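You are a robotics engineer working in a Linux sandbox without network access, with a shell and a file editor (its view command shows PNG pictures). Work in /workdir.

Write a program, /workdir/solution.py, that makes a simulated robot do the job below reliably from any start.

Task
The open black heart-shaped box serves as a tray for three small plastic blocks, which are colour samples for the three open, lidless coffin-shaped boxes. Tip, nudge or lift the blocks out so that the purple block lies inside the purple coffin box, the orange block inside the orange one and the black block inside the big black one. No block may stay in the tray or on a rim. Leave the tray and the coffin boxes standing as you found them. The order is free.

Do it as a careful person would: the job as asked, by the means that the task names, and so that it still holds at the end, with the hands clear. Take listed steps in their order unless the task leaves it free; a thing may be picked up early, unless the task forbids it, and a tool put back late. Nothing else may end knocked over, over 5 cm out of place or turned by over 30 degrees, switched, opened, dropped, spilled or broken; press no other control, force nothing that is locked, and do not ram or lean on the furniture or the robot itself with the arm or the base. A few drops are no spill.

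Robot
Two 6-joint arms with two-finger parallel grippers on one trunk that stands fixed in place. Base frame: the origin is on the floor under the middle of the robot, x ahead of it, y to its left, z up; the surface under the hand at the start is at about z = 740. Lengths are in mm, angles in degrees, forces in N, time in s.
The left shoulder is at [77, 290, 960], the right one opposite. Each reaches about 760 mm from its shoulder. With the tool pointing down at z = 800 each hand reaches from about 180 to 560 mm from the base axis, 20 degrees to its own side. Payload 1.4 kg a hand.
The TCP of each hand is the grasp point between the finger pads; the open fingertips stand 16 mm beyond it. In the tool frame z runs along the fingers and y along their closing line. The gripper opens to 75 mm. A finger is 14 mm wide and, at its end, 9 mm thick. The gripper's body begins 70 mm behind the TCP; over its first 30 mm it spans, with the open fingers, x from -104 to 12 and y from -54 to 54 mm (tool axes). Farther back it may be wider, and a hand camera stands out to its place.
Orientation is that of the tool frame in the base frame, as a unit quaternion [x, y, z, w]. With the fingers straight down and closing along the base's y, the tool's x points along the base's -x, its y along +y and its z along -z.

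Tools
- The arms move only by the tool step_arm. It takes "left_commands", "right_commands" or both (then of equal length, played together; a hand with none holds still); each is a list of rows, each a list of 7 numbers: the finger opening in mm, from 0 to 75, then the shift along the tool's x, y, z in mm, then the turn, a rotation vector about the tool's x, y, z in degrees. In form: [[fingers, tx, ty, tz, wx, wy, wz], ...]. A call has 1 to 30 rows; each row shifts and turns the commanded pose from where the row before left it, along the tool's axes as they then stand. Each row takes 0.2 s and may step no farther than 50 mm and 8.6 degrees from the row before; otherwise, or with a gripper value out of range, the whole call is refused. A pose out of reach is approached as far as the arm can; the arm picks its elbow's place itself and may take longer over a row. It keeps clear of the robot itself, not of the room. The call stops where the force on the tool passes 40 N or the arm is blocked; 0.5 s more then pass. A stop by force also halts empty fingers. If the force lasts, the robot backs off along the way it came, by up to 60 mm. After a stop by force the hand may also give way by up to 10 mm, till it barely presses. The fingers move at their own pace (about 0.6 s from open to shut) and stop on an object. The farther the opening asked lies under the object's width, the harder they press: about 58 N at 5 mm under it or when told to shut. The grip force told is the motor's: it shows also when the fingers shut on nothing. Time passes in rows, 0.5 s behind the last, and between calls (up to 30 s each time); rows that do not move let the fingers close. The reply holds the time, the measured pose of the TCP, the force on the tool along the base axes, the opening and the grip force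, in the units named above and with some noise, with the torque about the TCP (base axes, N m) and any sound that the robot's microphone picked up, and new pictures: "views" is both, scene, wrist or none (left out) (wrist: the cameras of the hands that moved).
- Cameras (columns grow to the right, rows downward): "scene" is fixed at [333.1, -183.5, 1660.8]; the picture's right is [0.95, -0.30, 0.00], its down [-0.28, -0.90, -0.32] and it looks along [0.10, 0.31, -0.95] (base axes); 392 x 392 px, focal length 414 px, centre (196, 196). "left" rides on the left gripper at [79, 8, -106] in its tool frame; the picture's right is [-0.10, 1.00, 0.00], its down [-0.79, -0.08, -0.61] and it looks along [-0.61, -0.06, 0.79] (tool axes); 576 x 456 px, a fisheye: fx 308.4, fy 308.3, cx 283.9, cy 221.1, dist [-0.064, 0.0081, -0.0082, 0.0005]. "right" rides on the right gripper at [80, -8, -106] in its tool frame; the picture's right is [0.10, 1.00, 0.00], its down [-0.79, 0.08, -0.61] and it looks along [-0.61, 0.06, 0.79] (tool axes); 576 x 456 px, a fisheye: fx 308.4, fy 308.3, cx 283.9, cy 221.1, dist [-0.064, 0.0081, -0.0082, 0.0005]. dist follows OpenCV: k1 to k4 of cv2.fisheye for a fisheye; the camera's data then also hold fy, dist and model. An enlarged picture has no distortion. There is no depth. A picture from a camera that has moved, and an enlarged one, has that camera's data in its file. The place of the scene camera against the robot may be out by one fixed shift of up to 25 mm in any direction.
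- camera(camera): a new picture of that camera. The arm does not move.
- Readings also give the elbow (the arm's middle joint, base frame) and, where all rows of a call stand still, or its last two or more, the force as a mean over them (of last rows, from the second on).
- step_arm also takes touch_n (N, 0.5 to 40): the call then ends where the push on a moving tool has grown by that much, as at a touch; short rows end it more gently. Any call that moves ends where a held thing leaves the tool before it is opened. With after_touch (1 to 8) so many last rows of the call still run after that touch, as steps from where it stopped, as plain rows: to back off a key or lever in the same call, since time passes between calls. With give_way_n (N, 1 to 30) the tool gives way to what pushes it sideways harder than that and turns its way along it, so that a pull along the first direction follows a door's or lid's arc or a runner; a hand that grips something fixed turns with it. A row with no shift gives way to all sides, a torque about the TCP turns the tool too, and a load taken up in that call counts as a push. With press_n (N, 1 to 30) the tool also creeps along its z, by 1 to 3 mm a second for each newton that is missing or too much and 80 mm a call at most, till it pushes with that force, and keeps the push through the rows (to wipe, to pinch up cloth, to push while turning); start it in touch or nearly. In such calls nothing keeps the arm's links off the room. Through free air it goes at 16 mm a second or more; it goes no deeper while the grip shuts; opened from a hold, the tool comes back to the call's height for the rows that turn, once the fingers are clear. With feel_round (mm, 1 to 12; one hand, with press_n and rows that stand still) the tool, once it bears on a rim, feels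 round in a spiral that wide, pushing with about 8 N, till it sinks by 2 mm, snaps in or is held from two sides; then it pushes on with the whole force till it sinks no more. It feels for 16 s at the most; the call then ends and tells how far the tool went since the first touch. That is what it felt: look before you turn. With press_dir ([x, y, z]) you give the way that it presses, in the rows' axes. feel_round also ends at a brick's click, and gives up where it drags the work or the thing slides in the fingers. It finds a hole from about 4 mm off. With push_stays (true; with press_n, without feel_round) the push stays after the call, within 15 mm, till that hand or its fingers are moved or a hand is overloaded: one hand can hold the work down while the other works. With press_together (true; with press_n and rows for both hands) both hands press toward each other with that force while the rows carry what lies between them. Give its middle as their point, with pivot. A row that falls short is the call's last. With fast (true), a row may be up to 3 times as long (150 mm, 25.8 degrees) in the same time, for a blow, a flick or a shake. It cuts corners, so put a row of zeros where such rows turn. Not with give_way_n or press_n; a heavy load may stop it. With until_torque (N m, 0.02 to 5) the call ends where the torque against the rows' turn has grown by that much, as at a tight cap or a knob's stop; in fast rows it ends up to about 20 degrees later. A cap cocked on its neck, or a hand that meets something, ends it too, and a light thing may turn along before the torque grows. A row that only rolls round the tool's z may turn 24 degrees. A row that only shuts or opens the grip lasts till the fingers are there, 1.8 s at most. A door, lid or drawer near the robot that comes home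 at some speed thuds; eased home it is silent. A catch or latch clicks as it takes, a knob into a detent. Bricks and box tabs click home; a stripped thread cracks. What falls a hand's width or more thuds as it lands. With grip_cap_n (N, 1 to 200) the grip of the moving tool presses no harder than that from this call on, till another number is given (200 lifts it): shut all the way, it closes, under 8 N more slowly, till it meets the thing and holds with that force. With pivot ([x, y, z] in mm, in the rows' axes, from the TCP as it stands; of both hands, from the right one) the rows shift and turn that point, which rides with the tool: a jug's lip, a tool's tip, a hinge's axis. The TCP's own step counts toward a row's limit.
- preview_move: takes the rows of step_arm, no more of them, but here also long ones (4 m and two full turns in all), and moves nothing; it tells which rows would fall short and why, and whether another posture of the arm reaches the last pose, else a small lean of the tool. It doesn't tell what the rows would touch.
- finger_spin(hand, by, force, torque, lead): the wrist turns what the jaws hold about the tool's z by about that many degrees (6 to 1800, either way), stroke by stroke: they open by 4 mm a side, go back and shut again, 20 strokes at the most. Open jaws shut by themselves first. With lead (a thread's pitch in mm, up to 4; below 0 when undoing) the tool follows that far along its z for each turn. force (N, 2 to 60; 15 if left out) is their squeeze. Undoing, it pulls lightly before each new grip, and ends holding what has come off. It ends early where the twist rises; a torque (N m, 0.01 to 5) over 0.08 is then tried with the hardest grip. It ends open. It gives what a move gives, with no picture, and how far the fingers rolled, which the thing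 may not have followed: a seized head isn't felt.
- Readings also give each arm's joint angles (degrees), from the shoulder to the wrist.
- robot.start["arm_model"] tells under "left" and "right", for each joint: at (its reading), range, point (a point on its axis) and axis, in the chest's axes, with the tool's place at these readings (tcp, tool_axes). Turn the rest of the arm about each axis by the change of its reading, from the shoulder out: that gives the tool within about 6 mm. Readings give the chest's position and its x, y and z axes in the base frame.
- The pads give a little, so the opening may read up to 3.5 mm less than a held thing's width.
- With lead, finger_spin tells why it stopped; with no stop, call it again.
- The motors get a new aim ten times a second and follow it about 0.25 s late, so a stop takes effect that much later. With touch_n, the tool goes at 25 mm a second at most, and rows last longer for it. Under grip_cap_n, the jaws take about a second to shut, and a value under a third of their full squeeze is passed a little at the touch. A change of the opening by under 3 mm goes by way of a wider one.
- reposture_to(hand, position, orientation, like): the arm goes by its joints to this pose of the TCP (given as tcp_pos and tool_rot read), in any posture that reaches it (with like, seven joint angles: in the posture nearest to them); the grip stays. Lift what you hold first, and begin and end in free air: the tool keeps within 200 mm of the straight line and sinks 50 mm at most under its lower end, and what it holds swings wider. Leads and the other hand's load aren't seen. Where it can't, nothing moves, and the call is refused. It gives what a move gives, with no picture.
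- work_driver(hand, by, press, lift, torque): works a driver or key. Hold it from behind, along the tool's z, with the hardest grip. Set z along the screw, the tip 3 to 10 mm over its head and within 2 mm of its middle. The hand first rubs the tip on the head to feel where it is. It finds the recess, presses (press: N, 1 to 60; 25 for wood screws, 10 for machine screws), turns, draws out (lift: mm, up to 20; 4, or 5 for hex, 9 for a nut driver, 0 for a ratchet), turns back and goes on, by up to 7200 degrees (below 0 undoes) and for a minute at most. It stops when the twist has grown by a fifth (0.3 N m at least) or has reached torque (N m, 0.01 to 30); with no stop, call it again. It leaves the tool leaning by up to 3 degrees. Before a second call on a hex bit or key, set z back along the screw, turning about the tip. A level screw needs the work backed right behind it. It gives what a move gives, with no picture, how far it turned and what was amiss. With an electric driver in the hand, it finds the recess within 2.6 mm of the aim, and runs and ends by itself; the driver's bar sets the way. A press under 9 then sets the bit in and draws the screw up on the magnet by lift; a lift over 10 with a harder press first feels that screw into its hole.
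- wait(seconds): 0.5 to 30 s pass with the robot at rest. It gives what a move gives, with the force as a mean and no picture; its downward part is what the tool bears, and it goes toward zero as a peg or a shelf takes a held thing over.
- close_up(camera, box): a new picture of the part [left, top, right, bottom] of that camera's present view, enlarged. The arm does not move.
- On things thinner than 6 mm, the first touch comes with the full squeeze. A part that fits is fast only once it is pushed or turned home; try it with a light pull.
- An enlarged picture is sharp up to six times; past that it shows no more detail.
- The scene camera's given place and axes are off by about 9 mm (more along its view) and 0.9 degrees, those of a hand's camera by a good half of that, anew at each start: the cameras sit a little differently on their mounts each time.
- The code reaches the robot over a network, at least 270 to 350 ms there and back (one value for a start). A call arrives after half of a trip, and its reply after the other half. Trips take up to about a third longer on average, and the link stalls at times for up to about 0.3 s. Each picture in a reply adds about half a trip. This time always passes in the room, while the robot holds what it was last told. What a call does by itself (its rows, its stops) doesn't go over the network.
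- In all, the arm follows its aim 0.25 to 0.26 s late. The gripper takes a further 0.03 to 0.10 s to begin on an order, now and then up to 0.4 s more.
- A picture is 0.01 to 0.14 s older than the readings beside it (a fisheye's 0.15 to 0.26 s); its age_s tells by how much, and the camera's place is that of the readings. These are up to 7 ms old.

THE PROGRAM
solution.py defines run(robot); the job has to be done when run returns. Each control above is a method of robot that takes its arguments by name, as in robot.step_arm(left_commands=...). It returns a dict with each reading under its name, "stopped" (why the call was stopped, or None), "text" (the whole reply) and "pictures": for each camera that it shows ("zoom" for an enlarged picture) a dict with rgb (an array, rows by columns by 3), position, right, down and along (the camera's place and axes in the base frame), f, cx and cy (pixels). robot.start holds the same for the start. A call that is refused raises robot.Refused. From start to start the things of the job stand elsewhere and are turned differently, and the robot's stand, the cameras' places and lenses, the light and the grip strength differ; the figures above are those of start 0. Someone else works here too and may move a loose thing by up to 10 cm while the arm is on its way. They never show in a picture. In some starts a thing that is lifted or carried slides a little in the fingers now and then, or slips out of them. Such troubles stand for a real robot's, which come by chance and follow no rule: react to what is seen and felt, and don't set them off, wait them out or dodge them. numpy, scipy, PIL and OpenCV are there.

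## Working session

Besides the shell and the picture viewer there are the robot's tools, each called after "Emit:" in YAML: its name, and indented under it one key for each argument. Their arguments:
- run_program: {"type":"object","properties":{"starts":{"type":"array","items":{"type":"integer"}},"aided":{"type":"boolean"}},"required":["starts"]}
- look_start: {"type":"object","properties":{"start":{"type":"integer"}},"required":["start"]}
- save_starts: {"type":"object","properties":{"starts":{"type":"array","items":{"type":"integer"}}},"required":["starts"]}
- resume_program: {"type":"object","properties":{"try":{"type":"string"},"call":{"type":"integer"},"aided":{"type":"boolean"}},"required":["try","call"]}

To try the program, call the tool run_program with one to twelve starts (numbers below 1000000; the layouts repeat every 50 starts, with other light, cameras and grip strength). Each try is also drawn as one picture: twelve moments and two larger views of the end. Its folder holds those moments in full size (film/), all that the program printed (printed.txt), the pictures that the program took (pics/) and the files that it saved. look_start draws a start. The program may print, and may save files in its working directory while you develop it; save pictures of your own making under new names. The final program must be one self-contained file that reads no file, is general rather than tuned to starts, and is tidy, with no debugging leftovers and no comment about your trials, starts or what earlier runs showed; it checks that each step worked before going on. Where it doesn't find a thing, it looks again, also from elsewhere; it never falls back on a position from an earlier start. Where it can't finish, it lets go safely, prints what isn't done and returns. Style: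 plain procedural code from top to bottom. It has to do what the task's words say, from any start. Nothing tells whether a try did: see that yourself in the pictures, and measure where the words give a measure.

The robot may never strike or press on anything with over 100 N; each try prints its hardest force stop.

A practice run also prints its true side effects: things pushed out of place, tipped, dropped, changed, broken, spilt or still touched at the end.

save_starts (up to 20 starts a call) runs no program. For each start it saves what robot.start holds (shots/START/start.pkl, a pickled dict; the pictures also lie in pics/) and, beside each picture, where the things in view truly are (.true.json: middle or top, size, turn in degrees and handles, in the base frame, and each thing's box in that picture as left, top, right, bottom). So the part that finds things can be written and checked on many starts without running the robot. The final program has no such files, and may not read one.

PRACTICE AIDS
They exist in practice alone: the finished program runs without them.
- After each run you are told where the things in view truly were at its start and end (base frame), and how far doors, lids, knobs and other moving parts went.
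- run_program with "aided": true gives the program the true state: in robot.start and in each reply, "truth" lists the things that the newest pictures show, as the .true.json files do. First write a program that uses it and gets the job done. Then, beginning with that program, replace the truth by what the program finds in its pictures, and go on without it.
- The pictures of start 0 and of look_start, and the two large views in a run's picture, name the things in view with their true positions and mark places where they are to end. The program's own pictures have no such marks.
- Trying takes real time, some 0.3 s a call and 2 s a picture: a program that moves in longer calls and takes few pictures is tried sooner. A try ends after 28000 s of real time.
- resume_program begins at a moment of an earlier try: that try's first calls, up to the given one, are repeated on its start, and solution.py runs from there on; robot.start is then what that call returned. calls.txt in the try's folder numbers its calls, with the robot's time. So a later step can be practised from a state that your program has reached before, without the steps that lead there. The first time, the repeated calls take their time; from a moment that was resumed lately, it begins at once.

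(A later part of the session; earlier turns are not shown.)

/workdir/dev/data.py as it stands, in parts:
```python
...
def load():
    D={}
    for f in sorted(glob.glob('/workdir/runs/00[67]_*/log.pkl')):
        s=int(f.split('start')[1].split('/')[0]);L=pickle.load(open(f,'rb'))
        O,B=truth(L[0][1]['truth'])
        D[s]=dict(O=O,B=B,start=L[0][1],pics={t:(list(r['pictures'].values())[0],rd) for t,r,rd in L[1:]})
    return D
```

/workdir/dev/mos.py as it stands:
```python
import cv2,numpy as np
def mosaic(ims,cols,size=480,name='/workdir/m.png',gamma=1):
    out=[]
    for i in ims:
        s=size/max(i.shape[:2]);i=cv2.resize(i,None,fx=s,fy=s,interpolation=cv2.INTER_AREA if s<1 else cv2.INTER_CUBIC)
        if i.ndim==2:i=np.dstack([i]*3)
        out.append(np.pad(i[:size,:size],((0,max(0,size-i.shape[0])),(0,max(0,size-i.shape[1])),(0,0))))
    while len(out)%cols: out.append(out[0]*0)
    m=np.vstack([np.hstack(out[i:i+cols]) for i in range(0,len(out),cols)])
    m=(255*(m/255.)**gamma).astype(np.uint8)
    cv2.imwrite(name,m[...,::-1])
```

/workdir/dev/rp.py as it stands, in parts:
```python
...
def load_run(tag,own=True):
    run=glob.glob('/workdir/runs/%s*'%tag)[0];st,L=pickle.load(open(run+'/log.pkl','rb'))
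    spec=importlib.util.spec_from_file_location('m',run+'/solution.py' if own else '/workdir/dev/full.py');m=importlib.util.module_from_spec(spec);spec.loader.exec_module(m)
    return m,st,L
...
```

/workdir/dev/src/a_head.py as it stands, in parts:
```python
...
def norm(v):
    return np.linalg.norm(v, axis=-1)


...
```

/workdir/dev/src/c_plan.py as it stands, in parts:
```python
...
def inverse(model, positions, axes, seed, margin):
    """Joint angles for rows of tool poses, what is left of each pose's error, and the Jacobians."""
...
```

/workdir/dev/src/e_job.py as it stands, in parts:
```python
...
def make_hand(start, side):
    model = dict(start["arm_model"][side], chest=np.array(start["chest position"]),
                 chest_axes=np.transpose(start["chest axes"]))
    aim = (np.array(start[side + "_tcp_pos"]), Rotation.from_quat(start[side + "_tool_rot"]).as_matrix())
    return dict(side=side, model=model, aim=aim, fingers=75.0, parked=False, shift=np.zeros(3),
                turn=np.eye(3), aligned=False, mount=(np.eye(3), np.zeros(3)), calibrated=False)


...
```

```bash
cd /workdir; cat runs/011_start27/trace.txt | cut -c1-220 | tail -n +151; ls runs/011_start27 runs/011_start27/film; cat dev/rp.py dev/pv.py
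```

```text
171|420 align l d[-18.9   3.4 -10.9] by[ 0.5 -1.3 -0.8] r[ 1.5  2.3 -2.1] at[686.9  44.7 816.2] | b0.92 t0.64 o0.00 p0.48 0.5s
171|420 plan_release [680.9  51.5 795.9] [-17 47 0] cost -3.0 fall 28 2.6s
176|439 move FAIL [680.9  51.5 819.2] n5 err[-13.9   5.7 -39.9] 5.0deg F[-5.  1.  0.] 0.2s
177|441 move  [680.9  51.5 795.9] n1 err[ 1.  -1.8 -1. ] 0.3deg F[-7.  3. -1.] 0.0s
178|441 align l d[-16.1   4.3 -11.6] by[ 2.8  1.  -0.7] r[ 1.7  2.5 -2.1] at[684.6  50.6 794.1] | b0.92 t0.57 o0.00 p0.35 b0.92 t0.58 o0.00 p0.35 b0.49 t0.27 o0.00 p0.12 1.5s
179|444 move  [680.5  51.3 795.9] n1 err[-0.9  0.9  2.3] 0.2deg F[15. -6. -3.] 0.0s
180|444 align l d[-16.1   4.3 -11.6] by[0. 0. 0.] r[ 1.7  2.5 -2.1] at[679.5  52.2 798.1] | b0.44 t0.19 p0.15 o0.00 0.7s
180|444 lower FAILED ['black'] 2.5s
180|444 put FAILED ['black'] 33.3s
180|444 plan_release [565.6  23.5 771.6] [-17 36 0] cost -5.9 fall 5 2.4s
182|450 move  [679.5  52.2 819.2] n2 err[ 0.7 -0.6  0.1] 0.2deg F[-11.   5.   0.] 0.0s
186|456 move  [565.6  23.5 820. ] n4 err[-0.8  0.9 -1.5] 0.4deg F[ 8. -4. -2.] 0.0s
187|456 align l d[-9.4  1.  -8.7] by[ 6.7 -3.3  2.8] r[ 1.9  2.4 -2. ] at[571.5  21.1 821.3] | t0.83 b0.74 p0.89 o0.89 0.6s
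187|456 plan_release [557.6  24.4 771.3] [-17 34 0] cost -6.2 fall 5 2.3s
188|460 move  [557.6  24.4 820. ] n1 err[ 0.   0.7 -1.4] 0.1deg F[ 8. -5. -2.] 0.0s
189|462 move  [557.6  24.4 771.3] n1 err[-0.4 -0.3  0.2] 0.1deg F[1. 0. 2.] 0.0s
190|462 align l d[-7.5  4.1 -7. ] by[1.8 3.1 1.8] r[ 1.9  2.2 -1.8] at[559.1  27.2 773.3] | t0.94 p0.81 b0.36 o0.88 0.6s
190|462 lower OK ['tray'] 0.6s
191|466 set_fingers 21 -> 20.6 0.0s
193|468 move  [557.6  27.6 820.1] n2 err[ 0.9 -0.1  2.4] 0.2deg F[ 4. -2. -2.] 0.0s
193|468 put OK ['tray'] 6.1s
193|468 transfer FAILED ['black'] 73.2s
198|472 seek_box scene tray (563 28 271) lift -3 | t0.28 t0.26 t0.24 t0.24 t0.31 t0.24 t0.75 t0.25 t0.28 t0.20 t0.25 t0.21 3.2s
199|472 seek_box scene purple (571 147 270) lift -6 | p0.94 p0.51 p0.30 p0.26 p0.25 p0.20 2.0s
200|472 seek_box scene orange (551 -167 49) lift -16 | o1.01 o0.42 o0.18 o0.21 o0.22 o0.21 1.8s
201|472 seek_box scene black (692 28 3) lift -7 | b0.32 b0.86 b0.27 b0.26 b0.27 b0.24 2.0s
201|472 find_block purple near [570.9 146.6] 0.99 purple h10 z743 (585 144 6) 3.1s
201|472 find_block orange near [ 550.6 -166.5] 0.95 orange h10 z743 (540 -162 144) 2.9s
201|472 find_block black near [562.8  28. ] 0.98 tray h10 z743 (559 30 162) 3.2s
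201|472 survey ['orange', 'purple'] 18.2s
201|472 plan_grasp [556.9  30.4 762.8] [-19 20 2] w28 room 7.2 6.8 tip 1.1 held [ 3.  14.7] cost -3.6 9.1s
201|472 plan_release [678.7  51.3 787. ] [-18 44 -0] cost -3.0 fall 22 2.4s
202|509 move  [556.9  30.4 820.5] n1 err[ 3.2 -0.5  2.3] 0.7deg F[-5.  3.  1.] 0.1s
203|509 align l d[-25.   14.4 -20.4] by[-17.4  10.3 -13.4] r[ 3.5  4.7 -1.1] at[542.6  40.2 809.4] | t0.27 p0.44 b0.29 o0.20 t0.65 p0.24 b0.11 o0.91 t0.53 p0.53 b0.04 o0.14 t0.21 p0.28 b0.32 o0.14 t0.55 p0.22 b0.01 o0.52
204|509 find_block black near [558.9  28. ] 0.36 tray h13 z743 (537 19 162) 1.9s
204|509 pick FAILED black 4.6s
204|509 transfer FAILED ['black'] 16.1s
209|521 move  [542.6  40.2 820.6] n5 err[-2.6  0.7 -5.6] 0.2deg F[2. 0. 0.] 0.1s
214|525 seek_box scene tray (563 28 271) lift -3 | t0.31 t0.26 t0.28 t0.22 t0.24 t0.24 t0.75 t0.31 t0.33 t0.21 t0.27 t0.22 3.1s
215|525 seek_box scene purple (571 147 270) lift -6 | p0.94 p0.51 p0.30 p0.24 p0.18 p0.22 1.9s
216|525 seek_box scene orange (551 -167 49) lift -16 | o1.01 o0.42 o0.21 o0.16 o0.22 o0.20 1.8s
217|525 seek_box scene black (692 28 3) lift -7 | b0.33 b0.86 b0.27 b0.28 b0.27 b0.22 1.9s
217|525 find_block purple near [570.9 147.1] 0.99 purple h10 z743 (585 145 6) 3.2s
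217|525 find_block orange near [ 550.6 -166.5] 0.95 orange h10 z743 (540 -162 144) 3.0s
217|525 find_block black near [562.8  27.9] 0.80 tray h10 z743 (569 0 162) 6.2s
217|525 find_block black near [570.9 147.1] 0.40 purple h26 z743 (526 138 108) 6.1s
217|525 find_block black near [ 550.6 -166.5] 0.63 orange h26 z743 (519 -156 120) 5.8s
217|525 find_block black near [691.6  27.6] 0.72 None h26 z778 (665 -32 126) 6.4s
219|525 find_block black near [693.9 -37.6] 0.46 None h26 z740 (692 -49 54) 2.3s
219|525 find_block black near [577.3  97.4] 0.52 None h13 z782 (569 87 156) 2.4s
219|525 survey ['orange', 'purple'] 44.4s
219|525 plan_grasp [567.9   3.5 763. ] [-20 28 -2] w20 room 0.7 0.7 tip 1.5 held [ 5.2 14.3] cost 3.1 9.4s
219|525 plan_release [679.1  53.8 794.8] [-20 47 2] cost -1.7 fall 29 2.5s
220|588 move  [567.9   3.5 820.5] n1 err[0.6 0.5 1. ] 0.4deg F[-14.   8.  -2.] 0.0s
221|588 align l d[-10.7   7.5 -13.6] by[14.3 -6.9  6.9] r[ 2.3  3.  -1.2] at[582.8  -2.9 828.3] | t0.39 b0.85 p0.84 o0.34 t0.84 b0.81 p0.88 o0.95 1.1s
222|588 find_block black near [568.8  -2. ] 0.91 tray h10 z743 (559 4 162) 1.1s
222|588 plan_grasp [562.1   5.6 762.8] [-24 24 -3] w21 room 1.9 1.7 tip 1.1 held [ 7.6 12.9] cost 1.8 9.1s
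226|605 move  [562.1   5.6 820.7] n4 err[-0.7  1.4 -3.4] 0.4deg F[-3.  1. -1.] 0.1s
227|605 align l d[-11.2   4.2  -7.6] by[-0.5 -3.2  5.9] r[ 1.5  2.3 -1.4] at[560.9   3.8 823.3] | t0.88 b0.82 p0.82 o0.93 0.5s
228|605 find_block black near [559.9   4.5] 0.94 tray h10 z743 (568 -0 162) 1.1s
228|605 plan_grasp [565.7   4.8 762.7] [-18 25 -2] w22 room 0.9 1.1 tip 1.0 held [ 2.4 15.2] cost 2.2 9.4s
229|619 set_fingers 22 -> 21.0 0.0s
231|621 move  [565.7   4.8 820.7] n2 err[-0.7 -0.1 -1.3] 0.3deg F[0. 1. 0.] 0.1s
236|628 move  [565.7   4.8 777.7] n5 err[0.5 0.3 4.6] 0.1deg F[ 0. -1. -2.] 0.1s
237|628 align l d[-8.6  5.3 -6.6] by[2.5 1.  1.1] r[ 1.5  2.2 -1.4] at[568.8   6.2 783.3] | t0.86 b0.77 p0.80 o0.91 0.5s
242|634 move FAIL [565.7   4.8 777.7] n5 err[-1.1 -0.1 -6.7] 0.3deg F[ 7. -4.  0.] 0.1s
245|638 move  [565.7   4.8 762.7] n3 err[ 0.5 -0.7 -1.5] 0.1deg F[-9.  6.  2.] 0.0s
246|638 align l d[-8.1  4.7 -5.4] by[ 0.6 -0.6  1.1] r[ 1.4  2.1 -1.4] at[566.7   3.5 762.3] | t0.88 b0.33 p0.75 o0.89 0.5s
246|638 lower OK ['tray'] 1.3s
247|642 set_fingers 0 -> 8.8 0.0s
248|643 move  [568.4   5.  820.6] n1 err[-0.7  1.2  0.2] 0.1deg F[-10.   6.  -0.] 0.0s
248|643 pick OK black 23.8s
248|643 plan_release [680.7  58.1 787.3] [-21 44 -1] cost -3.3 fall 23 2.4s
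253|653 move FAIL [680.7  58.1 819.6] n5 err[ 4.4 -1.5 16.2] 1.8deg F[ 1. -1. -2.] 0.2s
253|653 plan_release [678.1  54.7 786.4] [-21 44 1] cost -3.9 fall 22 2.5s
258|661 move FAIL [678.1  54.7 819.6] n5 err[ 6.1 -2.  19.1] 2.4deg F[ 3. -1. -3.] 0.1s
258|661 plan_release [677.5  51.2 786.8] [-19 44 -0] cost -3.8 fall 22 2.5s
261|668 move  [677.5  51.2 819.5] n3 err[-3.3  0.6 -2.1] 1.0deg F[-2.  1. -2.] 0.1s
262|668 align l d[-12.9   5.5  -3.6] by[-4.8  0.8  1.8] r[ 1.1  1.2 -1.9] at[669.3  52.6 819.2] | b0.86 t0.60 p0.30 o0.00 b0.87 t0.59 p0.30 o0.00 b0.87 t0.58 p0.30 o0.00 1.5s
262|668 plan_release [680.3  58.6 791.9] [-18 46 -0] cost -3.1 fall 27 2.5s
267|678 move FAIL [680.3  58.6 819.3] n5 err[-10.7   4.5 -27.6] 3.7deg F[-4.  1. -2.] 0.2s
268|679 move  [680.3  58.6 791.9] n1 err[-0.1  0.4 -1.9] 0.3deg F[-4.  1. -1.] 0.0s
269|679 align l d[-14.3   6.3 -10.1] by[-1.5  0.8 -6.5] r[ 1.5  2.2 -1.8] at[678.7  59.8 783.5] | b0.92 t0.66 p0.64 o0.00 0.5s
269|679 lower FAILED ['black'] 0.7s
269|679 plan_release [668.9  65.  783.7] [-19 42 -3] cost -4.2 fall 19 2.5s
274|689 move FAIL [678.7  59.8 819.4] n5 err[ 4.3 -1.3 10.9] 2.1deg F[-1.  1. -5.] 0.1s
274|689 plan_release [671.   67.2 784.2] [-19 42 1] cost -4.1 fall 20 2.3s
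279|698 move FAIL [671.   67.2 819.7] n5 err[ 2.8 -2.1 12.8] 1.4deg F[-1.  0. -3.] 0.1s
279|698 plan_release [670.   67.  783.9] [-20 42 1] cost -4.2 fall 19 2.3s
284|706 move FAIL [670.   67.  819.9] n5 err[ -2.4   0.6 -13.3] 0.9deg F[ 9. -4. -4.] 0.1s
284|706 plan_release [669.4  64.2 784.6] [-16 43 1] cost -4.1 fall 20 2.2s
286|710 move  [667.6  67.5 819.9] n2 err[-1.8  0.5 -2.1] 0.4deg F[-3.  1.  0.] 0.1s
287|712 move  [669.4  64.2 819.7] n1 err[-1.3  1.4 -3.4] 0.7deg F[-1.  1. -0.] 0.0s
288|712 align l d[-14.7   7.7 -10.4] by[-0.4  1.4 -0.4] r[ 1.3  2.1 -2.4] at[667.7  67.  815.9] | b0.97 t0.65 p0.51 o0.00 0.4s
288|712 put FAILED ['black'] 22.8s
288|712 plan_release [564.4  19.6 769.1] [-16 35 0] cost -6.0 fall 5 2.1s
289|717 move  [564.4  19.6 820. ] n1 err[-2.7  1.5 -1.8] 0.6deg F[ 6. -3. -0.] 0.0s
290|717 align l d[0.1 2.1 0.1] by[14.9 -5.6 10.6] r[ 1.2  1.2 -1.7] at[576.5  15.5 828.8] | t0.37 b0.32 p0.41 o0.25 t0.83 b0.87 p0.87 o0.91 1.0s
290|717 plan_release [567.5  29.6 769. ] [-16 34 0] cost -6.2 fall 5 2.4s
292|723 move  [567.5  29.6 820.1] n2 err[ 0.5  1.1 -0.4] 0.1deg F[-3.  2. -2.] 0.0s
293|725 move  [567.5  29.6 769. ] n1 err[0.8 0.5 0.5] 0.3deg F[0. 0. 2.] 0.0s
294|725 align l d[-6.8  3.5 -6.8] by[-6.9  1.4 -6.9] r[ 1.7  2.3 -1.7] at[561.4  31.5 762.6] | t0.84 b0.53 p0.81 o0.88 0.5s
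296|729 move  [567.6  29.3 769. ] n2 err[ 0.5 -0.4 -1.3] 0.3deg F[ 9. -6. -2.] 0.0s
297|729 align l d[-6.8  3.2 -8.3] by[-0.1 -0.3 -1.5] r[ 1.8  2.4 -1.7] at[568.1  28.5 766.2] | t0.88 b0.62 p0.80 o0.84 0.6s
297|729 lower OK ['tray'] 1.2s
298|732 set_fingers 21 -> 21.0 0.0s
299|734 move  [566.7  29.  820.1] n1 err[ 0.2  0.8 -2. ] 0.1deg F[ 7. -4. -3.] 0.0s
299|734 put OK ['tray'] 6.7s
299|734 transfer FAILED ['black'] 65.1s
303|738 seek_box scene tray (565 25 271) lift -3 | t0.74 t0.27 t0.27 t0.23 t0.25 t0.21 1.9s
304|738 seek_box scene purple (571 147 270) lift -7 | p0.94 p0.51 p0.30 p0.24 p0.23 p0.16 1.7s
305|738 seek_box scene orange (551 -167 49) lift -16 | o1.01 o0.43 o0.22 o0.23 o0.19 o0.15 1.6s
306|738 seek_box scene black (677 41 10) lift -7 | b0.38 b0.88 b0.28 b0.16 b0.28 b0.19 1.8s
306|738 find_block purple near [571.  146.5] 0.99 purple h10 z743 (585 144 6) 3.1s
306|738 find_block orange near [ 550.6 -166.5] 0.95 orange h10 z743 (540 -162 144) 2.8s
306|738 find_block black near [565.   25.3] 0.92 tray h13 z743 (575 27 168) 3.3s
306|738 survey ['orange', 'purple'] 16.3s
306|738 plan_grasp [566.6  28.  763.2] [-13 26 4] w25 room 7.4 7.2 tip 1.0 held [-1.2 15.8] cost -4.3 8.9s
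306|738 plan_release [665.   63.2 778.3] [-9 40 -1] cost -4.1 fall 15 2.4s
307|772 move  [566.6  28.  821. ] n1 err[-0.7  0.5 -1.5] 0.5deg F[-13.   8.  -1.] 0.0s
308|772 align l d[-7.1  4.7 -5.8] by[-0.2  1.5  2.5] r[ 1.4  2.6 -1.3] at[565.7  29.9 822. ] | t0.88 b0.90 p0.94 o0.95 0.6s
309|772 find_block black near [575.4  24.8] 0.93 tray h13 z743 (574 26 162) 1.0s
309|772 plan_grasp [565.1  27.1 763.3] [-15 23 3] w27 room 7.4 6.9 tip 1.3 held [-3.2 16.4] cost -4.4 9.1s
310|786 set_fingers 27 -> 26.8 0.0s
315|792 move FAIL [565.1  27.1 820.8] n5 err[-1.   0.8 -8.6] 0.7deg F[-12.   7.  -0.] 0.1s
318|796 move  [565.1  27.1 778.3] n3 err[-0.9  0.5 -0.8] 0.4deg F[ 7. -4. -0.] 0.0s
319|796 align l d[-7.8  4.1 -6.2] by[-0.8 -0.6 -0.4] r[ 1.4  2.5 -1.5] at[563.4  27.  777.1] | t0.85 b0.72 p0.87 o0.90 0.6s
321|799 move  [565.3  27.1 778.3] n2 err[-0.3 -0.  -1.3] 0.2deg F[-8.  4. -0.] 0.0s
323|801 move  [565.3  27.1 763.3] n2 err[ 0.7 -0.2 -0.3] 0.2deg F[ 1. -1. -1.] 0.0s
324|801 align l d[-7.9  3.9 -6.3] by[-0.  -0.2 -0.1] r[ 1.4  2.6 -1.5] at[565.9  26.7 762.9] | t0.85 b0.18 p0.81 o0.89 0.6s
324|801 lower OK ['tray'] 1.3s
325|805 set_fingers 0 -> 8.8 0.0s
326|807 move  [567.8  25.3 820.7] n1 err[0.7 0.4 0.3] 0.3deg F[-1. -0.  0.] 0.0s
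326|807 pick OK black 12.1s
326|807 plan_release [663.5  63.8 778.9] [-11 38 -5] cost -4.4 fall 15 2.6s
331|817 move FAIL [663.5  63.8 821. ] n5 err[ 7.5 -2.5 24.5] 3.0deg F[-0. -0. -2.] 0.2s
331|817 plan_release [663.7  63.6 779.1] [-10 39 -4] cost -4.7 fall 15 2.5s
332|821 move  [663.7  63.6 820.5] n1 err[ 1.5  0.7 -2.1] 0.5deg F[-7.  4.  3.] 0.0s
333|821 align l d[-7.9  3.9 -6.3] by[0. 0. 0.] r[ 1.4  2.6 -1.5] at[665.2  64.4 818.4] | b0.10 t0.04 p0.05 o0.00 0.6s
338|821 seek_box left black NONE lift -7 | b0.21 b0.24 b0.33 b0.24 b0.20 b0.23 9.9s
341|839 move  [566.1  23.2 850. ] n3 err[-0.7  0.9  0. ] 0.3deg F[-4.  2. -1.] 0.1s
342|839 align l d[-8.1  2.7 -6.5] by[-0.2 -1.1 -0.2] r[ 1.4  2.4 -1.6] at[565.2  22.9 849.8] | t0.88 b0.95 p0.86 o0.91 0.6s
342|839 plan_release [662.5  64.5 779.7] [-11 38 -6] cost -4.1 fall 16 2.5s
347|850 move  [662.5  64.5 821.1] n5 err[-0.4 -0.7 -6.6] 0.2deg F[-9.  3.  2.] 0.1s
348|850 align l d[-8.1  2.7 -6.5] by[0. 0. 0.] r[ 1.4  2.4 -1.6] at[662.1  63.8 814.5] | b0.12 t0.07 p0.03 o0.01 b0.24 t0.10 p0.30 o0.09 1.1s
353|850 seek_box left black NONE lift -7 | b0.30 b0.12 7.9s
356|866 move  [566.6  24.5 850. ] n3 err[-1.6  0.9 -2.2] 0.3deg F[-5.  3. -3.] 0.0s
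357|866 align l d[-6.8  1.6 -6.8] by[ 1.3 -1.1 -0.2] r[ 1.4  2.5 -2. ] at[566.3  24.2 847.5] | t0.86 b0.93 p0.87 o0.90 0.6s
357|866 plan_release [661.1  68.7 779.9] [-21 37 -3] cost -4.4 fall 16 2.7s
360|875 move  [661.1  68.7 820.6] n3 err[-0.4 -0.2 -1.9] 0.3deg F[-2.  0.  0.] 0.1s
361|875 align l d[-16.    4.7  -9.9] by[-9.2  3.1 -3.2] r[ 1.   1.9 -2.3] at[651.5  71.6 815.6] | b0.89 t0.53 p1.05 o0.96 0.5s
361|875 plan_release [660.   70.3 782. ] [-18 40 -3] cost -4.3 fall 18 2.5s
366|884 move FAIL [660.   70.3 820.3] n5 err[ -4.1   2.3 -13.2] 1.5deg F[10. -4. -3.] 0.1s
368|887 move  [660.   70.3 782. ] n2 err[ 1.4 -0.2 -2. ] 0.2deg F[-7.  3.  0.] 0.0s
369|887 align l d[-7.7  2.  -8.6] by[ 8.3 -2.7  1.4] r[ 1.1  2.3 -2.3] at[669.7  67.4 781.3] | b0.91 t0.66 p1.03 o0.00 0.5s
369|887 lower FAILED ['black'] 0.7s
369|887 plan_release [660.5  66.4 780.1] [-16 38 -2] cost -4.6 fall 16 2.7s
370|892 move  [669.7  67.4 820.3] n1 err[ 1.  -0.8  1.7] 0.4deg F[-3.  2.  0.] 0.0s
374|897 move  [660.5  66.4 820.3] n4 err[ 1.9 -0.  -0.9] 0.4deg F[-1.  1. -0.] 0.1s
375|897 align l d[-14.4   5.3  -8.6] by[-6.7  3.3 -0. ] r[ 1.   2.  -2.4] at[655.7  69.7 819.4] | b0.93 t0.66 p0.88 o0.33 0.5s
375|897 plan_release [661.   68.5 780.7] [-16 40 -3] cost -4.5 fall 17 2.4s
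380|906 move FAIL [661.   68.5 820.3] n5 err[ -5.4   2.1 -11.8] 2.0deg F[-5.  2. -2.] 0.1s
384|911 move FAIL [661.   68.5 780.7] n4 err[ 2.4 -1.5  5.9] 0.7deg F[-12.   5.   2.] 0.1s
385|911 align l d[-7.8  1.9 -8.2] by[ 6.6 -3.4  0.4] r[ 1.2  2.1 -2.3] at[670.   63.6 787. ] | b0.86 t0.74 p0.92 o0.00 0.5s
385|911 lower FAILED ['black'] 0.7s
385|911 plan_release [660.5  68.7 779. ] [-15 38 -5] cost -4.7 fall 15 2.6s
390|922 move FAIL [670.   63.6 820.3] n5 err[-2.7  0.6 -6.6] 1.1deg F[-8.  3.  2.] 0.1s
390|922 put FAILED ['black'] 44.2s
390|922 plan_release [564.5  17.2 768.6] [-18 35 -1] cost -6.1 fall 5 2.2s
395|931 move  [564.5  17.2 820.2] n5 err[ 3.  -2.2  4.8] 0.9deg F[ 8. -4. -1.] 0.1s
396|931 align l d[-4.2  3.5 -8.6] by[ 3.5  1.7 -0.4] r[ 1.9  2.4 -2. ] at[571.   16.7 824.6] | t0.83 b0.91 p0.91 o0.91 0.6s
396|931 plan_release [572.8  15.6 768.6] [-17 35 -1] cost -6.2 fall 5 2.1s
401|939 move  [572.8  15.6 820.1] n5 err[-0.7  0.5  0.6] 0.2deg F[ 4. -2. -3.] 0.0s
402|942 move  [572.8  15.6 768.6] n1 err[-0.2 -0.2  0.7] 0.3deg F[ 1. -1.  1.] 0.0s
403|942 align l d[-4.4  3.1 -7.2] by[-0.2 -0.4  1.3] r[ 1.9  2.2 -2. ] at[572.4  15.  770.7] | t0.86 b0.70 p0.75 o0.89 0.5s
403|942 lower OK ['tray'] 0.6s
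404|945 set_fingers 18 -> 17.8 0.0s
406|948 move  [572.2  15.  820.1] n2 err[ 0.  -0.5  1.4] 0.1deg F[ 9. -5. -2.] 0.0s
406|948 put OK ['tray'] 5.6s
406|948 transfer FAILED ['black'] 73.3s
410|951 seek_box scene tray (566 27 271) lift -3 | t0.75 t0.28 t0.30 t0.25 t0.21 t0.22 2.0s
411|951 seek_box scene purple (571 147 270) lift -6 | p0.94 p0.50 p0.29 p0.23 p0.27 p0.18 1.9s
412|951 seek_box scene orange (551 -167 49) lift -16 | o1.02 o0.42 o0.19 o0.20 o0.21 o0.20 1.7s
413|951 seek_box scene black (671 46 12) lift -7 | b0.87 b0.39 b0.26 b0.20 b0.25 b0.24 2.1s
413|951 find_block purple near [570.8 147. ] 0.99 purple h10 z743 (585 145 6) 3.8s
413|951 find_block orange near [ 550.6 -166.5] 0.95 orange h10 z743 (540 -162 144) 3.5s
413|951 find_block black near [565.7  27.1] 0.93 tray h13 z743 (586 15 168) 3.6s
413|951 survey ['orange', 'purple'] 18.7s
runs/011_start27:
calls.txt
film
film.png
log.pkl
pics
printed.txt
solution.py
trace.txt

runs/011_start27/film:
00_0s.png
01_50s.png
02_88s.png
03_133s.png
04_170s.png
05_238s.png
06_328s.png
07_406s.png
08_509s.png
09_635s.png
10_830s.png
11_961s.png
import sys,pickle,glob,importlib.util,numpy as np
def load_run(tag,own=True):
    run=glob.glob('/workdir/runs/%s*'%tag)[0];st,L=pickle.load(open(run+'/log.pkl','rb'))
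    spec=importlib.util.spec_from_file_location('m',run+'/solution.py' if own else '/workdir/dev/full.py');m=importlib.util.module_from_spec(spec);spec.loader.exec_module(m)
    return m,st,L
class Done(Exception): pass
class Replay:
    Refused=KeyError
    def __init__(s,st,L,upto=1e9): s.start,s.L,s.n,s.upto=st,L,0,upto
    def __getattr__(s,k):
        def f(**a):
            if s.n>=min(len(s.L),s.upto) or s.L[s.n][0]!=k: raise Done('at call %d: %s'%(s.n+1,k))
            s.n+=1;return s.L[s.n-1][2]
        return f
def states(tag,upto=1e9):
    """map and hand after each align"""
    import copy
    m,st,L=load_run(tag);r=Replay(st,L,upto);out={};f=m.align
    def g(w,h):
        o=f(w,h);out[r.n]=dict(boxes=copy.deepcopy(w['boxes']),blocks=copy.deepcopy(w['blocks']),hand=copy.deepcopy(h),pose=m.true_pose(w,h),width=m.opening(w,h),view={k:v for k,v in o[0].items() if k not in('maps',)},seen=o[1]);return o
    m.align=g
    try: m._run(r)
    except Done as e: print(e)
    return m,out
import sys,pickle,glob,numpy as np
from mos import *
run=glob.glob('/workdir/runs/%s*'%sys.argv[1])[0];st,L=pickle.load(open(run+'/log.pkl','rb'))
crop=eval(sys.argv[3]) if len(sys.argv)>3 else None
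ims=[]
for n in eval(sys.argv[2]):
    k,a,o=L[n-1];im=list(o['pictures'].values())[0]['rgb']
    if crop and k=='camera' and a['camera']!='scene': im=im[crop[1]:crop[3],crop[0]:crop[2]]
    ims.append(im)
mosaic(ims,min(len(ims),4 if len(ims)>6 or len(ims)==4 else 3),440 if len(ims)>6 or len(ims)==4 else 520,gamma=.65)
```

View /workdir/runs/011_start27/film.png

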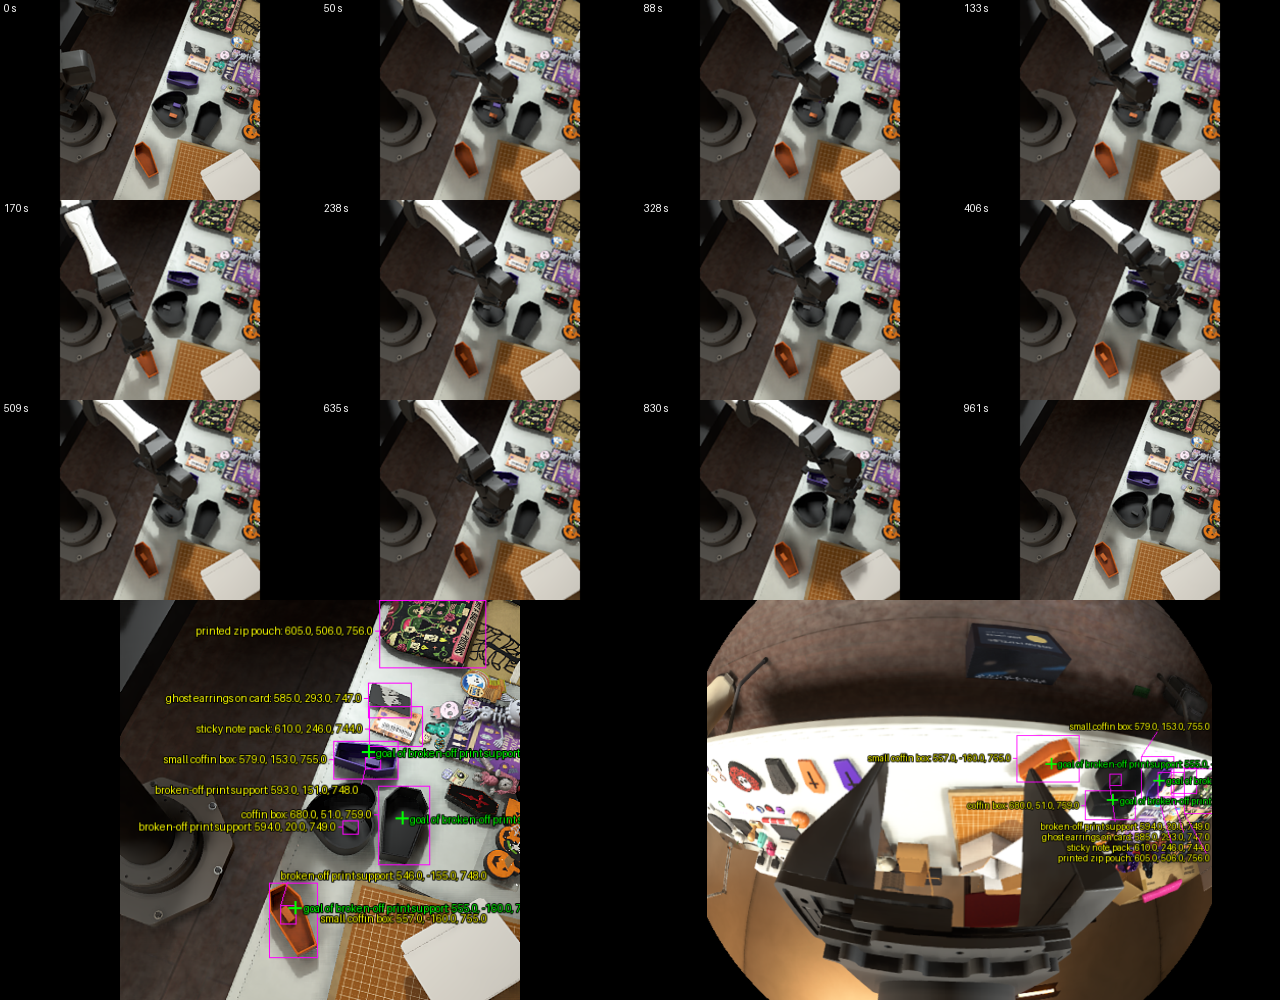

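```bash
cd /workdir/dev; cat > j1.py <<'E'
import sys,numpy as np
from rp import *
from scipy.spatial.transform import Rotation as R
m,st,L=load_run(sys.argv[1])
np.set_printoptions(precision=1,suppress=True,linewidth=200)
a,b=int(sys.argv[2]),int(sys.argv[3])
aim=np.array(st['left_tcp_pos']);A=R.from_quat(st['left_tool_rot']).as_matrix()
h=m.make_hand(st,'left')
for n,(k,ar,o) in enumerate(L,1):
    if k=='reposture_to' and ar['hand']=='left': aim=np.array(ar['position']);A=R.from_quat(ar['orientation']).as_matrix()
    if k=='step_arm' and 'left_commands' in ar:
        for r in ar['left_commands']:
            aim=aim+A@r[1:4];A=A@R.from_rotvec(np.radians(r[4:])).as_matrix()
    if a<=n<=b and 'left_tcp_pos' in o:
        q=np.array(o['left_joint angles'])
        qa,miss,_=m.inverse(h['model'],aim[None],A[None],np.radians(q)[m.JOINTS],0)
        qr,miss2,_=m.inverse(h['model'],np.array(o['left_tcp_pos'])[None],R.from_quat(o['left_tool_rot']).as_matrix()[None],np.radians(q)[m.JOINTS],0)
        print(n,k[:4],len(ar.get('left_commands',[])),'%.1f'%o['clock'],'aim',aim,'read',np.array(o['left_tcp_pos']),'q',q,'lag',np.degrees(qa[0]-qr[0]),'%.1f'%np.linalg.norm(miss[0,:3]),np.round(o['left_force']))
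E
OMP_NUM_THREADS=1 python j1.py 011 123 178; python -c "
import pickle
st,L=pickle.load(open('/workdir/runs/011_start27/log.pkl','rb'));print(st['arm_model']['left']);print(L[135][2]['text'])"
```

```text
123 step 5 345.8 aim [562.7  19.2 822. ] read [565.3  17.6 828.8] q [30.  69.3  0.  31.6 55.3 98.4 21.4] lag [-0.   0.8 -0.2  0.5 -0.  -0.1] 0.0 [2. 0. 0.]
124 step 9 351.0 aim [699.7  46.9 821.4] read [703.3  43.6 831.9] q [21.9 80.6  0.  20.1 28.  91.8  4.2] lag [-0.2  0.   1.3  0.2 -0.4 -0.2] 0.0 [-7.  4.  2.]
125 step 1 352.1 aim [695.5  49.  821.3] read [694.5  47.8 816.9] q [21.8 81.2  0.  20.5 30.1 91.7  4.1] lag [-0.2 -1.2  1.7 -0.8 -0.4  0.3] 0.0 [ 5. -2. -2.]
126 step 1 353.3 aim [701.3  46.7 834.1] read [696.9  46.2 819.5] q [21.8 80.   0.  22.9 27.9 91.6  4.4] lag [-0.3 -0.6 -1.2  0.4 -0.3  0.1] 0.0 [10. -5. -3.]
127 step 1 354.5 aim [699.5  50.  821.2] read [703.5  46.2 834.9] q [21.7 80.6  0.  19.4 28.9 91.6  4.1] lag [-0.1  1.5 -1.   1.5  0.2 -0.1] 0.0 [-6.  2.  2.]
128 step 1 355.5 aim [693.8  46.9 812.2] read [693.3  46.3 815.3] q [22.  81.   0.  21.1 29.9 91.7  4.3] lag [-0.   1.9 -3.4  1.7  0.2  0.3] 0.0 [-9.  4.  1.]
129 step 1 359.0 aim [691.1  48.  814.8] read [690.3  48.6 815.3] q [21.9 81.5  0.  19.6 32.  91.6  4.3] lag [ 0.   2.  -4.   1.9  0.1  0.2] 0.0 [-6.  3.  1.]
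130 step 1 360.1 aim [690.1  45.6 814.8] read [688.8  47.3 814.5] q [22.  81.7  0.  19.1 32.6 91.5  4.2] lag [ 0.1  0.3 -0.4 -0.4 -0.1 -0.2] 0.0 [-2.  1.  0.]
131 step 1 361.2 aim [694.3  45.5 830.7] read [692.4  47.3 821.3] q [21.9 81.5  0.  18.6 32.2 91.7  4.2] lag [ 0.1 -0.4 -0.7  0.2  0.1 -0.2] 0.0 [ 4. -1. -3.]
132 step 1 362.2 aim [691.5  45.2 820.1] read [693.7  45.5 827.8] q [22.  80.   0.  20.6 30.9 91.6  4.2] lag [ 0.   1.7 -2.2  1.4 -0.3 -0.2] 0.0 [-0.  1. -0.]
133 step 1 363.3 aim [697.5  52.1 816.3] read [688.3  54.2 799.5] q [21.6 83.7  0.  17.7 33.2 91.9  3. ] lag [-0.   0.  -2.2 -0.7  0.4 -0.2] 0.0 [-8.  2.  1.]
134 step 2 364.6 aim [702.1  47.8 824. ] read [700.6  48.1 819.4] q [21.8 84.1  0.  14.8 31.5 92.1  3. ] lag [ 0.1 -0.4  0.  -0.2  0.3 -0.2] 0.0 [ 1. -0. -1.]
135 step 1 365.6 aim [701.7  49.2 838.4] read [700.8  49.2 830. ] q [21.6 82.7  0.  15.4 32.1 91.9  3. ] lag [-0.  -1.   0.4  0.  -0.1 -0.1] 0.0 [ 1. -1. -2.]
136 step 1 366.8 aim [692.4  50.7 806.2] read [693.8  50.2 811.7] q [21.9 84.3  0.  14.9 33.4 92.3  3.1] lag [-0.   1.7 -2.7  1.5 -0.2  0.1] 0.0 [-1.  1.  2.]
137 step 1 367.8 aim [694.9  51.9 804.8] read [690.3  53.1 796.2] q [21.7 86.3  0.  13.4 34.5 92.   2.9] lag [-0.1 -0.5 -0.  -0.9 -0.3 -0.1] 0.1 [-0.  0. -1.]
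138 step 3 371.5 aim [690.3  53.7 841.6] read [687.4  54.8 834. ] q [21.6 80.5  0.  16.8 36.6 91.8  2.8] lag [-0.   1.3 -3.8  1.5 -0.  -0.1] 0.0 [-3.  1. -1.]
139 step 1 372.6 aim [687.8  53.3 820.4] read [693.4  50.4 838.9] q [21.8 80.3  0.  17.3 34.2 92.1  2.7] lag [-0.   2.8 -2.8  2.5  0.1 -0. ] 0.0 [-6.  2.  3.]
140 step 2 374.0 aim [686.   56.6 808.4] read [683.9  55.7 808.7] q [21.7 82.2  0.  18.2 35.3 92.2  3. ] lag [-0.2  1.6 -3.   1.1 -0.1  0. ] 0.0 [-8.  2.  2.]
141 step 3 375.6 aim [696.8  52.4 843.5] read [696.3  53.1 838.6] q [21.5 79.6  0.  19.  32.7 92.   2.6] lag [-0.   0.5 -1.9  1.1 -0.3 -0.1] 0.0 [ 2. -1. -2.]
142 step 2 377.0 aim [687.3  51.6 820.9] read [688.8  53.9 824.7] q [21.6 80.1  0.  19.8 33.7 91.8  2.8] lag [ 0.2  2.3 -4.1  2.2 -0.1  0.4] 0.0 [-8.  3.  2.]
143 step 2 378.3 aim [697.7  43.7 815.2] read [697.3  45.8 816.5] q [21.8 83.6  0.  16.  31.5 90.7  1.9] lag [ 0.1  0.6 -0.8 -0.1 -0.5 -0.5] 0.0 [ 0.  1. -0.]
144 step 1 379.3 aim [701.4  45.3 841.5] read [700.   44.7 835.7] q [21.7 80.5  0.  18.8 30.2 90.1  1.5] lag [-0.1  1.1 -3.3  1.8 -0.3 -0.2] 0.0 [ 5. -2. -3.]
145 step 1 380.5 aim [696.9  49.  820.6] read [696.5  47.5 826. ] q [21.6 80.9  0.  19.4 30.7 90.3  1.6] lag [-0.1  3.  -5.1  2.6  0.2  0.4] 0.0 [-0.  0.  1.]
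147 step 2 385.2 aim [705.3  41.6 813.2] read [701.   46.7 798.5] q [22.2 86.1  0.  15.3 29.3 94.7  7.1] lag [ 0.3 -0.4 -1.3 -0.2  0.3  0.3] 0.0 [ 2. -1. -5.]
148 step 2 386.4 aim [710.5  37.3 847. ] read [707.2  42.1 836.4] q [22.4 84.4  0.  12.3 31.  94.8  7.1] lag [ 0.3 -0.8  0.3 -1.3  0.4  0.3] 0.1 [-2.  1. -3.]
149 step 1 387.5 aim [704.2  40.3 814.1] read [711.   38.9 835.7] q [22.7 82.4  0.  17.3 26.4 95.4  7. ] lag [ 0.1  3.8 -4.5  3.5 -0.3 -0.2] 0.0 [-4.  1.  3.]
150 step 1 388.6 aim [703.3  44.5 808.8] read [708.2  42.  829.1] q [22.4 81.4  0.  20.1 25.8 94.9  6.9] lag [-0.1  3.9 -4.8  3.2 -0.2 -0.1] 0.1 [-8.  3.  5.]
151 step 3 390.1 aim [701.5  44.9 782. ] read [702.2  44.3 788.5] q [22.4 85.1  0.  20.1 24.8 94.8  6.9] lag [-0.1  0.5  0.2 -0.4 -0.2 -0. ] 0.0 [1. 0. 1.]
152 step 4 391.7 aim [709.4  41.5 818.6] read [707.2  42.9 809.1] q [22.4 83.9  0.  19.  25.3 94.8  6.9] lag [-0.  -2.   2.6 -1.8 -0.2  0.2] 0.0 [ 1. -1. -2.]
153 step 1 392.9 aim [711.6  39.7 833. ] read [710.4  40.7 827.9] q [22.5 82.3  0.  18.9 25.4 94.8  6.9] lag [ 0.  -1.1  1.5 -1.1 -0.   0.4] 0.0 [-9.  4.  0.]
154 step 2 394.3 aim [704.6  43.4 797.1] read [703.1  44.6 788.2] q [22.4 84.4  0.  21.7 23.4 95.   7.2] lag [ 0.1 -0.5 -0.6  0.5  0.1  0.2] 0.0 [ 8. -2. -3.]
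155 step 4 396.0 aim [708.7  40.8 821.9] read [698.7  45.4 790.9] q [22.5 86.6  0.  15.8 28.8 95.   7.2] lag [ 0.  -4.2  4.1 -3.9  0.1  0.1] 0.0 [ 2. -1. -3.]
157 step 4 401.4 aim [699.6  44.6 839.1] read [694.6  47.  820.1] q [22.5 82.2  0.  17.7 31.9 94.9  7.2] lag [ 0.  -0.8 -1.4  0.1 -0.   0.1] 0.0 [-1.  1. -2.]
158 step 1 402.7 aim [696.7  45.2 824.2] read [693.6  47.3 815.5] q [22.5 82.4  0.  18.1 31.8 94.8  7.2] lag [ 0.  -1.   0.7 -1.  -0.2  0.1] 0.0 [-6.  2.  2.]
159 step 2 403.9 aim [704.9  42.1 861.1] read [702.3  45.2 851. ] q [22.3 80.2  0.  16.8 31.6 94.9  7.2] lag [ 0.1  1.3 -4.1  1.5 -0.1  0.1] 0.1 [ 5. -1. -4.]
160 step 2 405.2 aim [693.8  46.2 811.5] read [695.4  45.4 820.1] q [22.6 82.4  0.  17.6 31.5 94.9  7.2] lag [ 0.   2.1 -2.9  1.6  0.2  0.1] 0.0 [-1.  2.  2.]
161 step 1 406.2 aim [695.   49.1 811.8] read [688.7  51.1 801.3] q [22.3 83.4  0.  18.2 32.6 94.9  7.2] lag [-0.   1.1 -3.5  0.4  0.2  0.1] 0.0 [-11.   5.   1.]
162 step 3 410.0 aim [692.9  49.9 846.7] read [689.3  50.5 833.2] q [22.3 80.6  0.  17.3 35.3 94.8  7.2] lag [-0.  -0.5 -1.2  0.3  0.2 -0. ] 0.0 [ 2. -1. -3.]
163 step 2 411.4 aim [708.2  42.8 825.5] read [703.9  45.7 814.9] q [22.6 85.   0.  14.6 29.7 96.4  7.9] lag [ 0.1 -0.  -1.3 -0.4  0.1  0.3] 0.0 [ 2.  0. -3.]
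164 step 1 412.5 aim [712.7  40.1 842.5] read [714.2  41.3 843.4] q [22.6 81.4  0.  18.3 25.5 96.2  8. ] lag [ 0.1  2.3 -4.9  3.2 -0.1  0.4] 0.0 [ 3.  0. -3.]
165 step 1 413.7 aim [705.   44.2 817.3] read [703.7  45.9 815.2] q [22.6 83.4  0.  17.8 28.2 96.5  8.1] lag [ 0.1 -0.  -0.1 -0.5  0.   0.3] 0.0 [-5.  2.  3.]
166 step 1 414.8 aim [709.3  41.6 835.4] read [697.   48.4 796.4] q [22.6 86.4  0.  14.6 30.9 96.3  8.2] lag [ 0.1 -0.8 -4.2  0.1 -0.1  0.2] 0.0 [-1.  1. -4.]
167 step 4 416.4 aim [709.   41.7 838.9] read [711.1  42.2 840.6] q [22.6 83.4  0.  13.9 29.1 96.3  8.2] lag [ 0.1 -0.1  0.3  0.4 -0.1  0.1] 0.0 [ 1. -0. -0.]
168 step 1 420.1 aim [701.1  44.6 810.2] read [705.8  41.3 827.1] q [22.4 82.2  0.  18.4 27.4 93.9  6.4] lag [-0.1  3.5 -4.6  3.3 -0.  -0.3] 0.1 [-7.  2.  2.]
172 step 1 434.6 aim [695.1  49.3 809.9] read [691.6  49.6 802.1] q [22.6 83.7  0.  17.9 31.7 95.2  5.2] lag [ 0.   0.1 -1.4  0.2  0.4 -0.1] 0.1 [ 2. -0. -2.]
173 step 2 435.9 aim [702.1  49.7 839.6] read [690.   54.8 803.6] q [22.3 83.7  0.  17.1 33.3 95.6  5.4] lag [ 0.  -1.3 -2.9 -0.4  0.2  0.3] 0.0 [-6.  2. -2.]
174 step 2 437.2 aim [697.7  46.5 824.6] read [703.4  45.7 838.4] q [22.5 81.   0.  17.9 29.9 95.2  5.6] lag [ 0.1  1.9 -2.1  2.2 -0.   0.2] 0.0 [-6.  3.  2.]
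175 step 1 438.3 aim [696.2  49.  818.4] read [699.2  48.  826.8] q [22.5 80.3  0.  21.  29.  95.4  5.5] lag [ 0.1  3.4 -5.9  3.9  0.1 -0.3] 0.0 [-2.  1. -1.]
176 step 1 439.4 aim [694.9  48.8 809.8] read [685.8  53.8 790.1] q [22.4 85.   0.  16.8 33.7 95.1  5.3] lag [ 0.1 -0.5 -1.6 -1.1 -0.1 -0.2] 0.1 [-5.  1.  0.]
177 step 4 441.2 aim [704.1  45.  820.5] read [700.7  46.3 805.7] q [22.5 81.6  0.  23.3 25.2 95.3  5.4] lag [ 0.  -2.   1.6 -1.2  0.  -0.1] 0.0 [-7.  3. -1.]
{'at': [27.28, 9.82, 0.0, 83.32, 86.64, 89.6, 27.03], 'range': [[-148.0, 173.0], [-88.0, 118.0], [0.0, 0.0], [2.0, 175.0], [-88.0, 88.0], [2.0, 178.0], [-118.0, 118.0]], 'point': [[60.0, 300.0, -40.9], [77.8, 290.8, 0.0], [77.8, 290.8, 0.0], [117.8, 270.2, 260.1], [338.1, 156.6, 306.6], [373.5, 138.4, 232.7], [338.4, 156.2, 197.3]], 'axis': [[0.0, 0.0, -1.0], [0.4583, 0.8888, 0.0], [0.0, 0.0, 0.0], [0.4583, 0.8888, 0.0], [0.4583, 0.8888, 0.0], [0.8888, -0.4583, 0.0037], [-0.0001, 0.0079, 1.0]], 'slides': [False, False, False, False, False, False, False], 'tcp': [294.4, 155.3, 66.3], 'tool_axes': [[-1.0, 0.0043, -0.0001], [0.0043, 1.0, -0.0079], [0.0001, -0.0079, -1.0]]}
clock: 366.8
left_tcp_pos: [693.8, 50.2, 811.7]
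left_tool_rot: [0.141, 0.904, -0.069, 0.397]
left_force: [-1.0, 0.9, 2.3]
left_ft_torque: [-0.05, -0.08, -0.06]
left_gripper_width: 12.1
left_grasp_force: 21.3
left_joint angles: [21.9, 84.3, 0.0, 14.9, 33.4, 92.3, 3.1]
left_elbow: [322.7, 195.0, 988.3]
right_tcp_pos: [320.0, -330.4, 1009.9]
right_tool_rot: [0.043, 0.991, -0.007, 0.129]
right_force: [0.3, 0.5, -0.1]
right_ft_torque: [-0.04, 0.04, -0.01]
right_gripper_width: 74.7
right_grasp_force: 0.0
right_joint angles: [-6.5, -6.0, 0.0, 102.8, 68.4, 89.8, -1.5]
right_elbow: [51.9, -298.6, 1225.9]
left joints allow a turn about the tool's z of: [120.0, -110.0]
chest position: [-0.1, -0.0, 959.9]
chest axes: [[1.0, 0.0, 0.0], [0.0, 1.0, 0.0], [0.0, 0.0, 1.0]]
```

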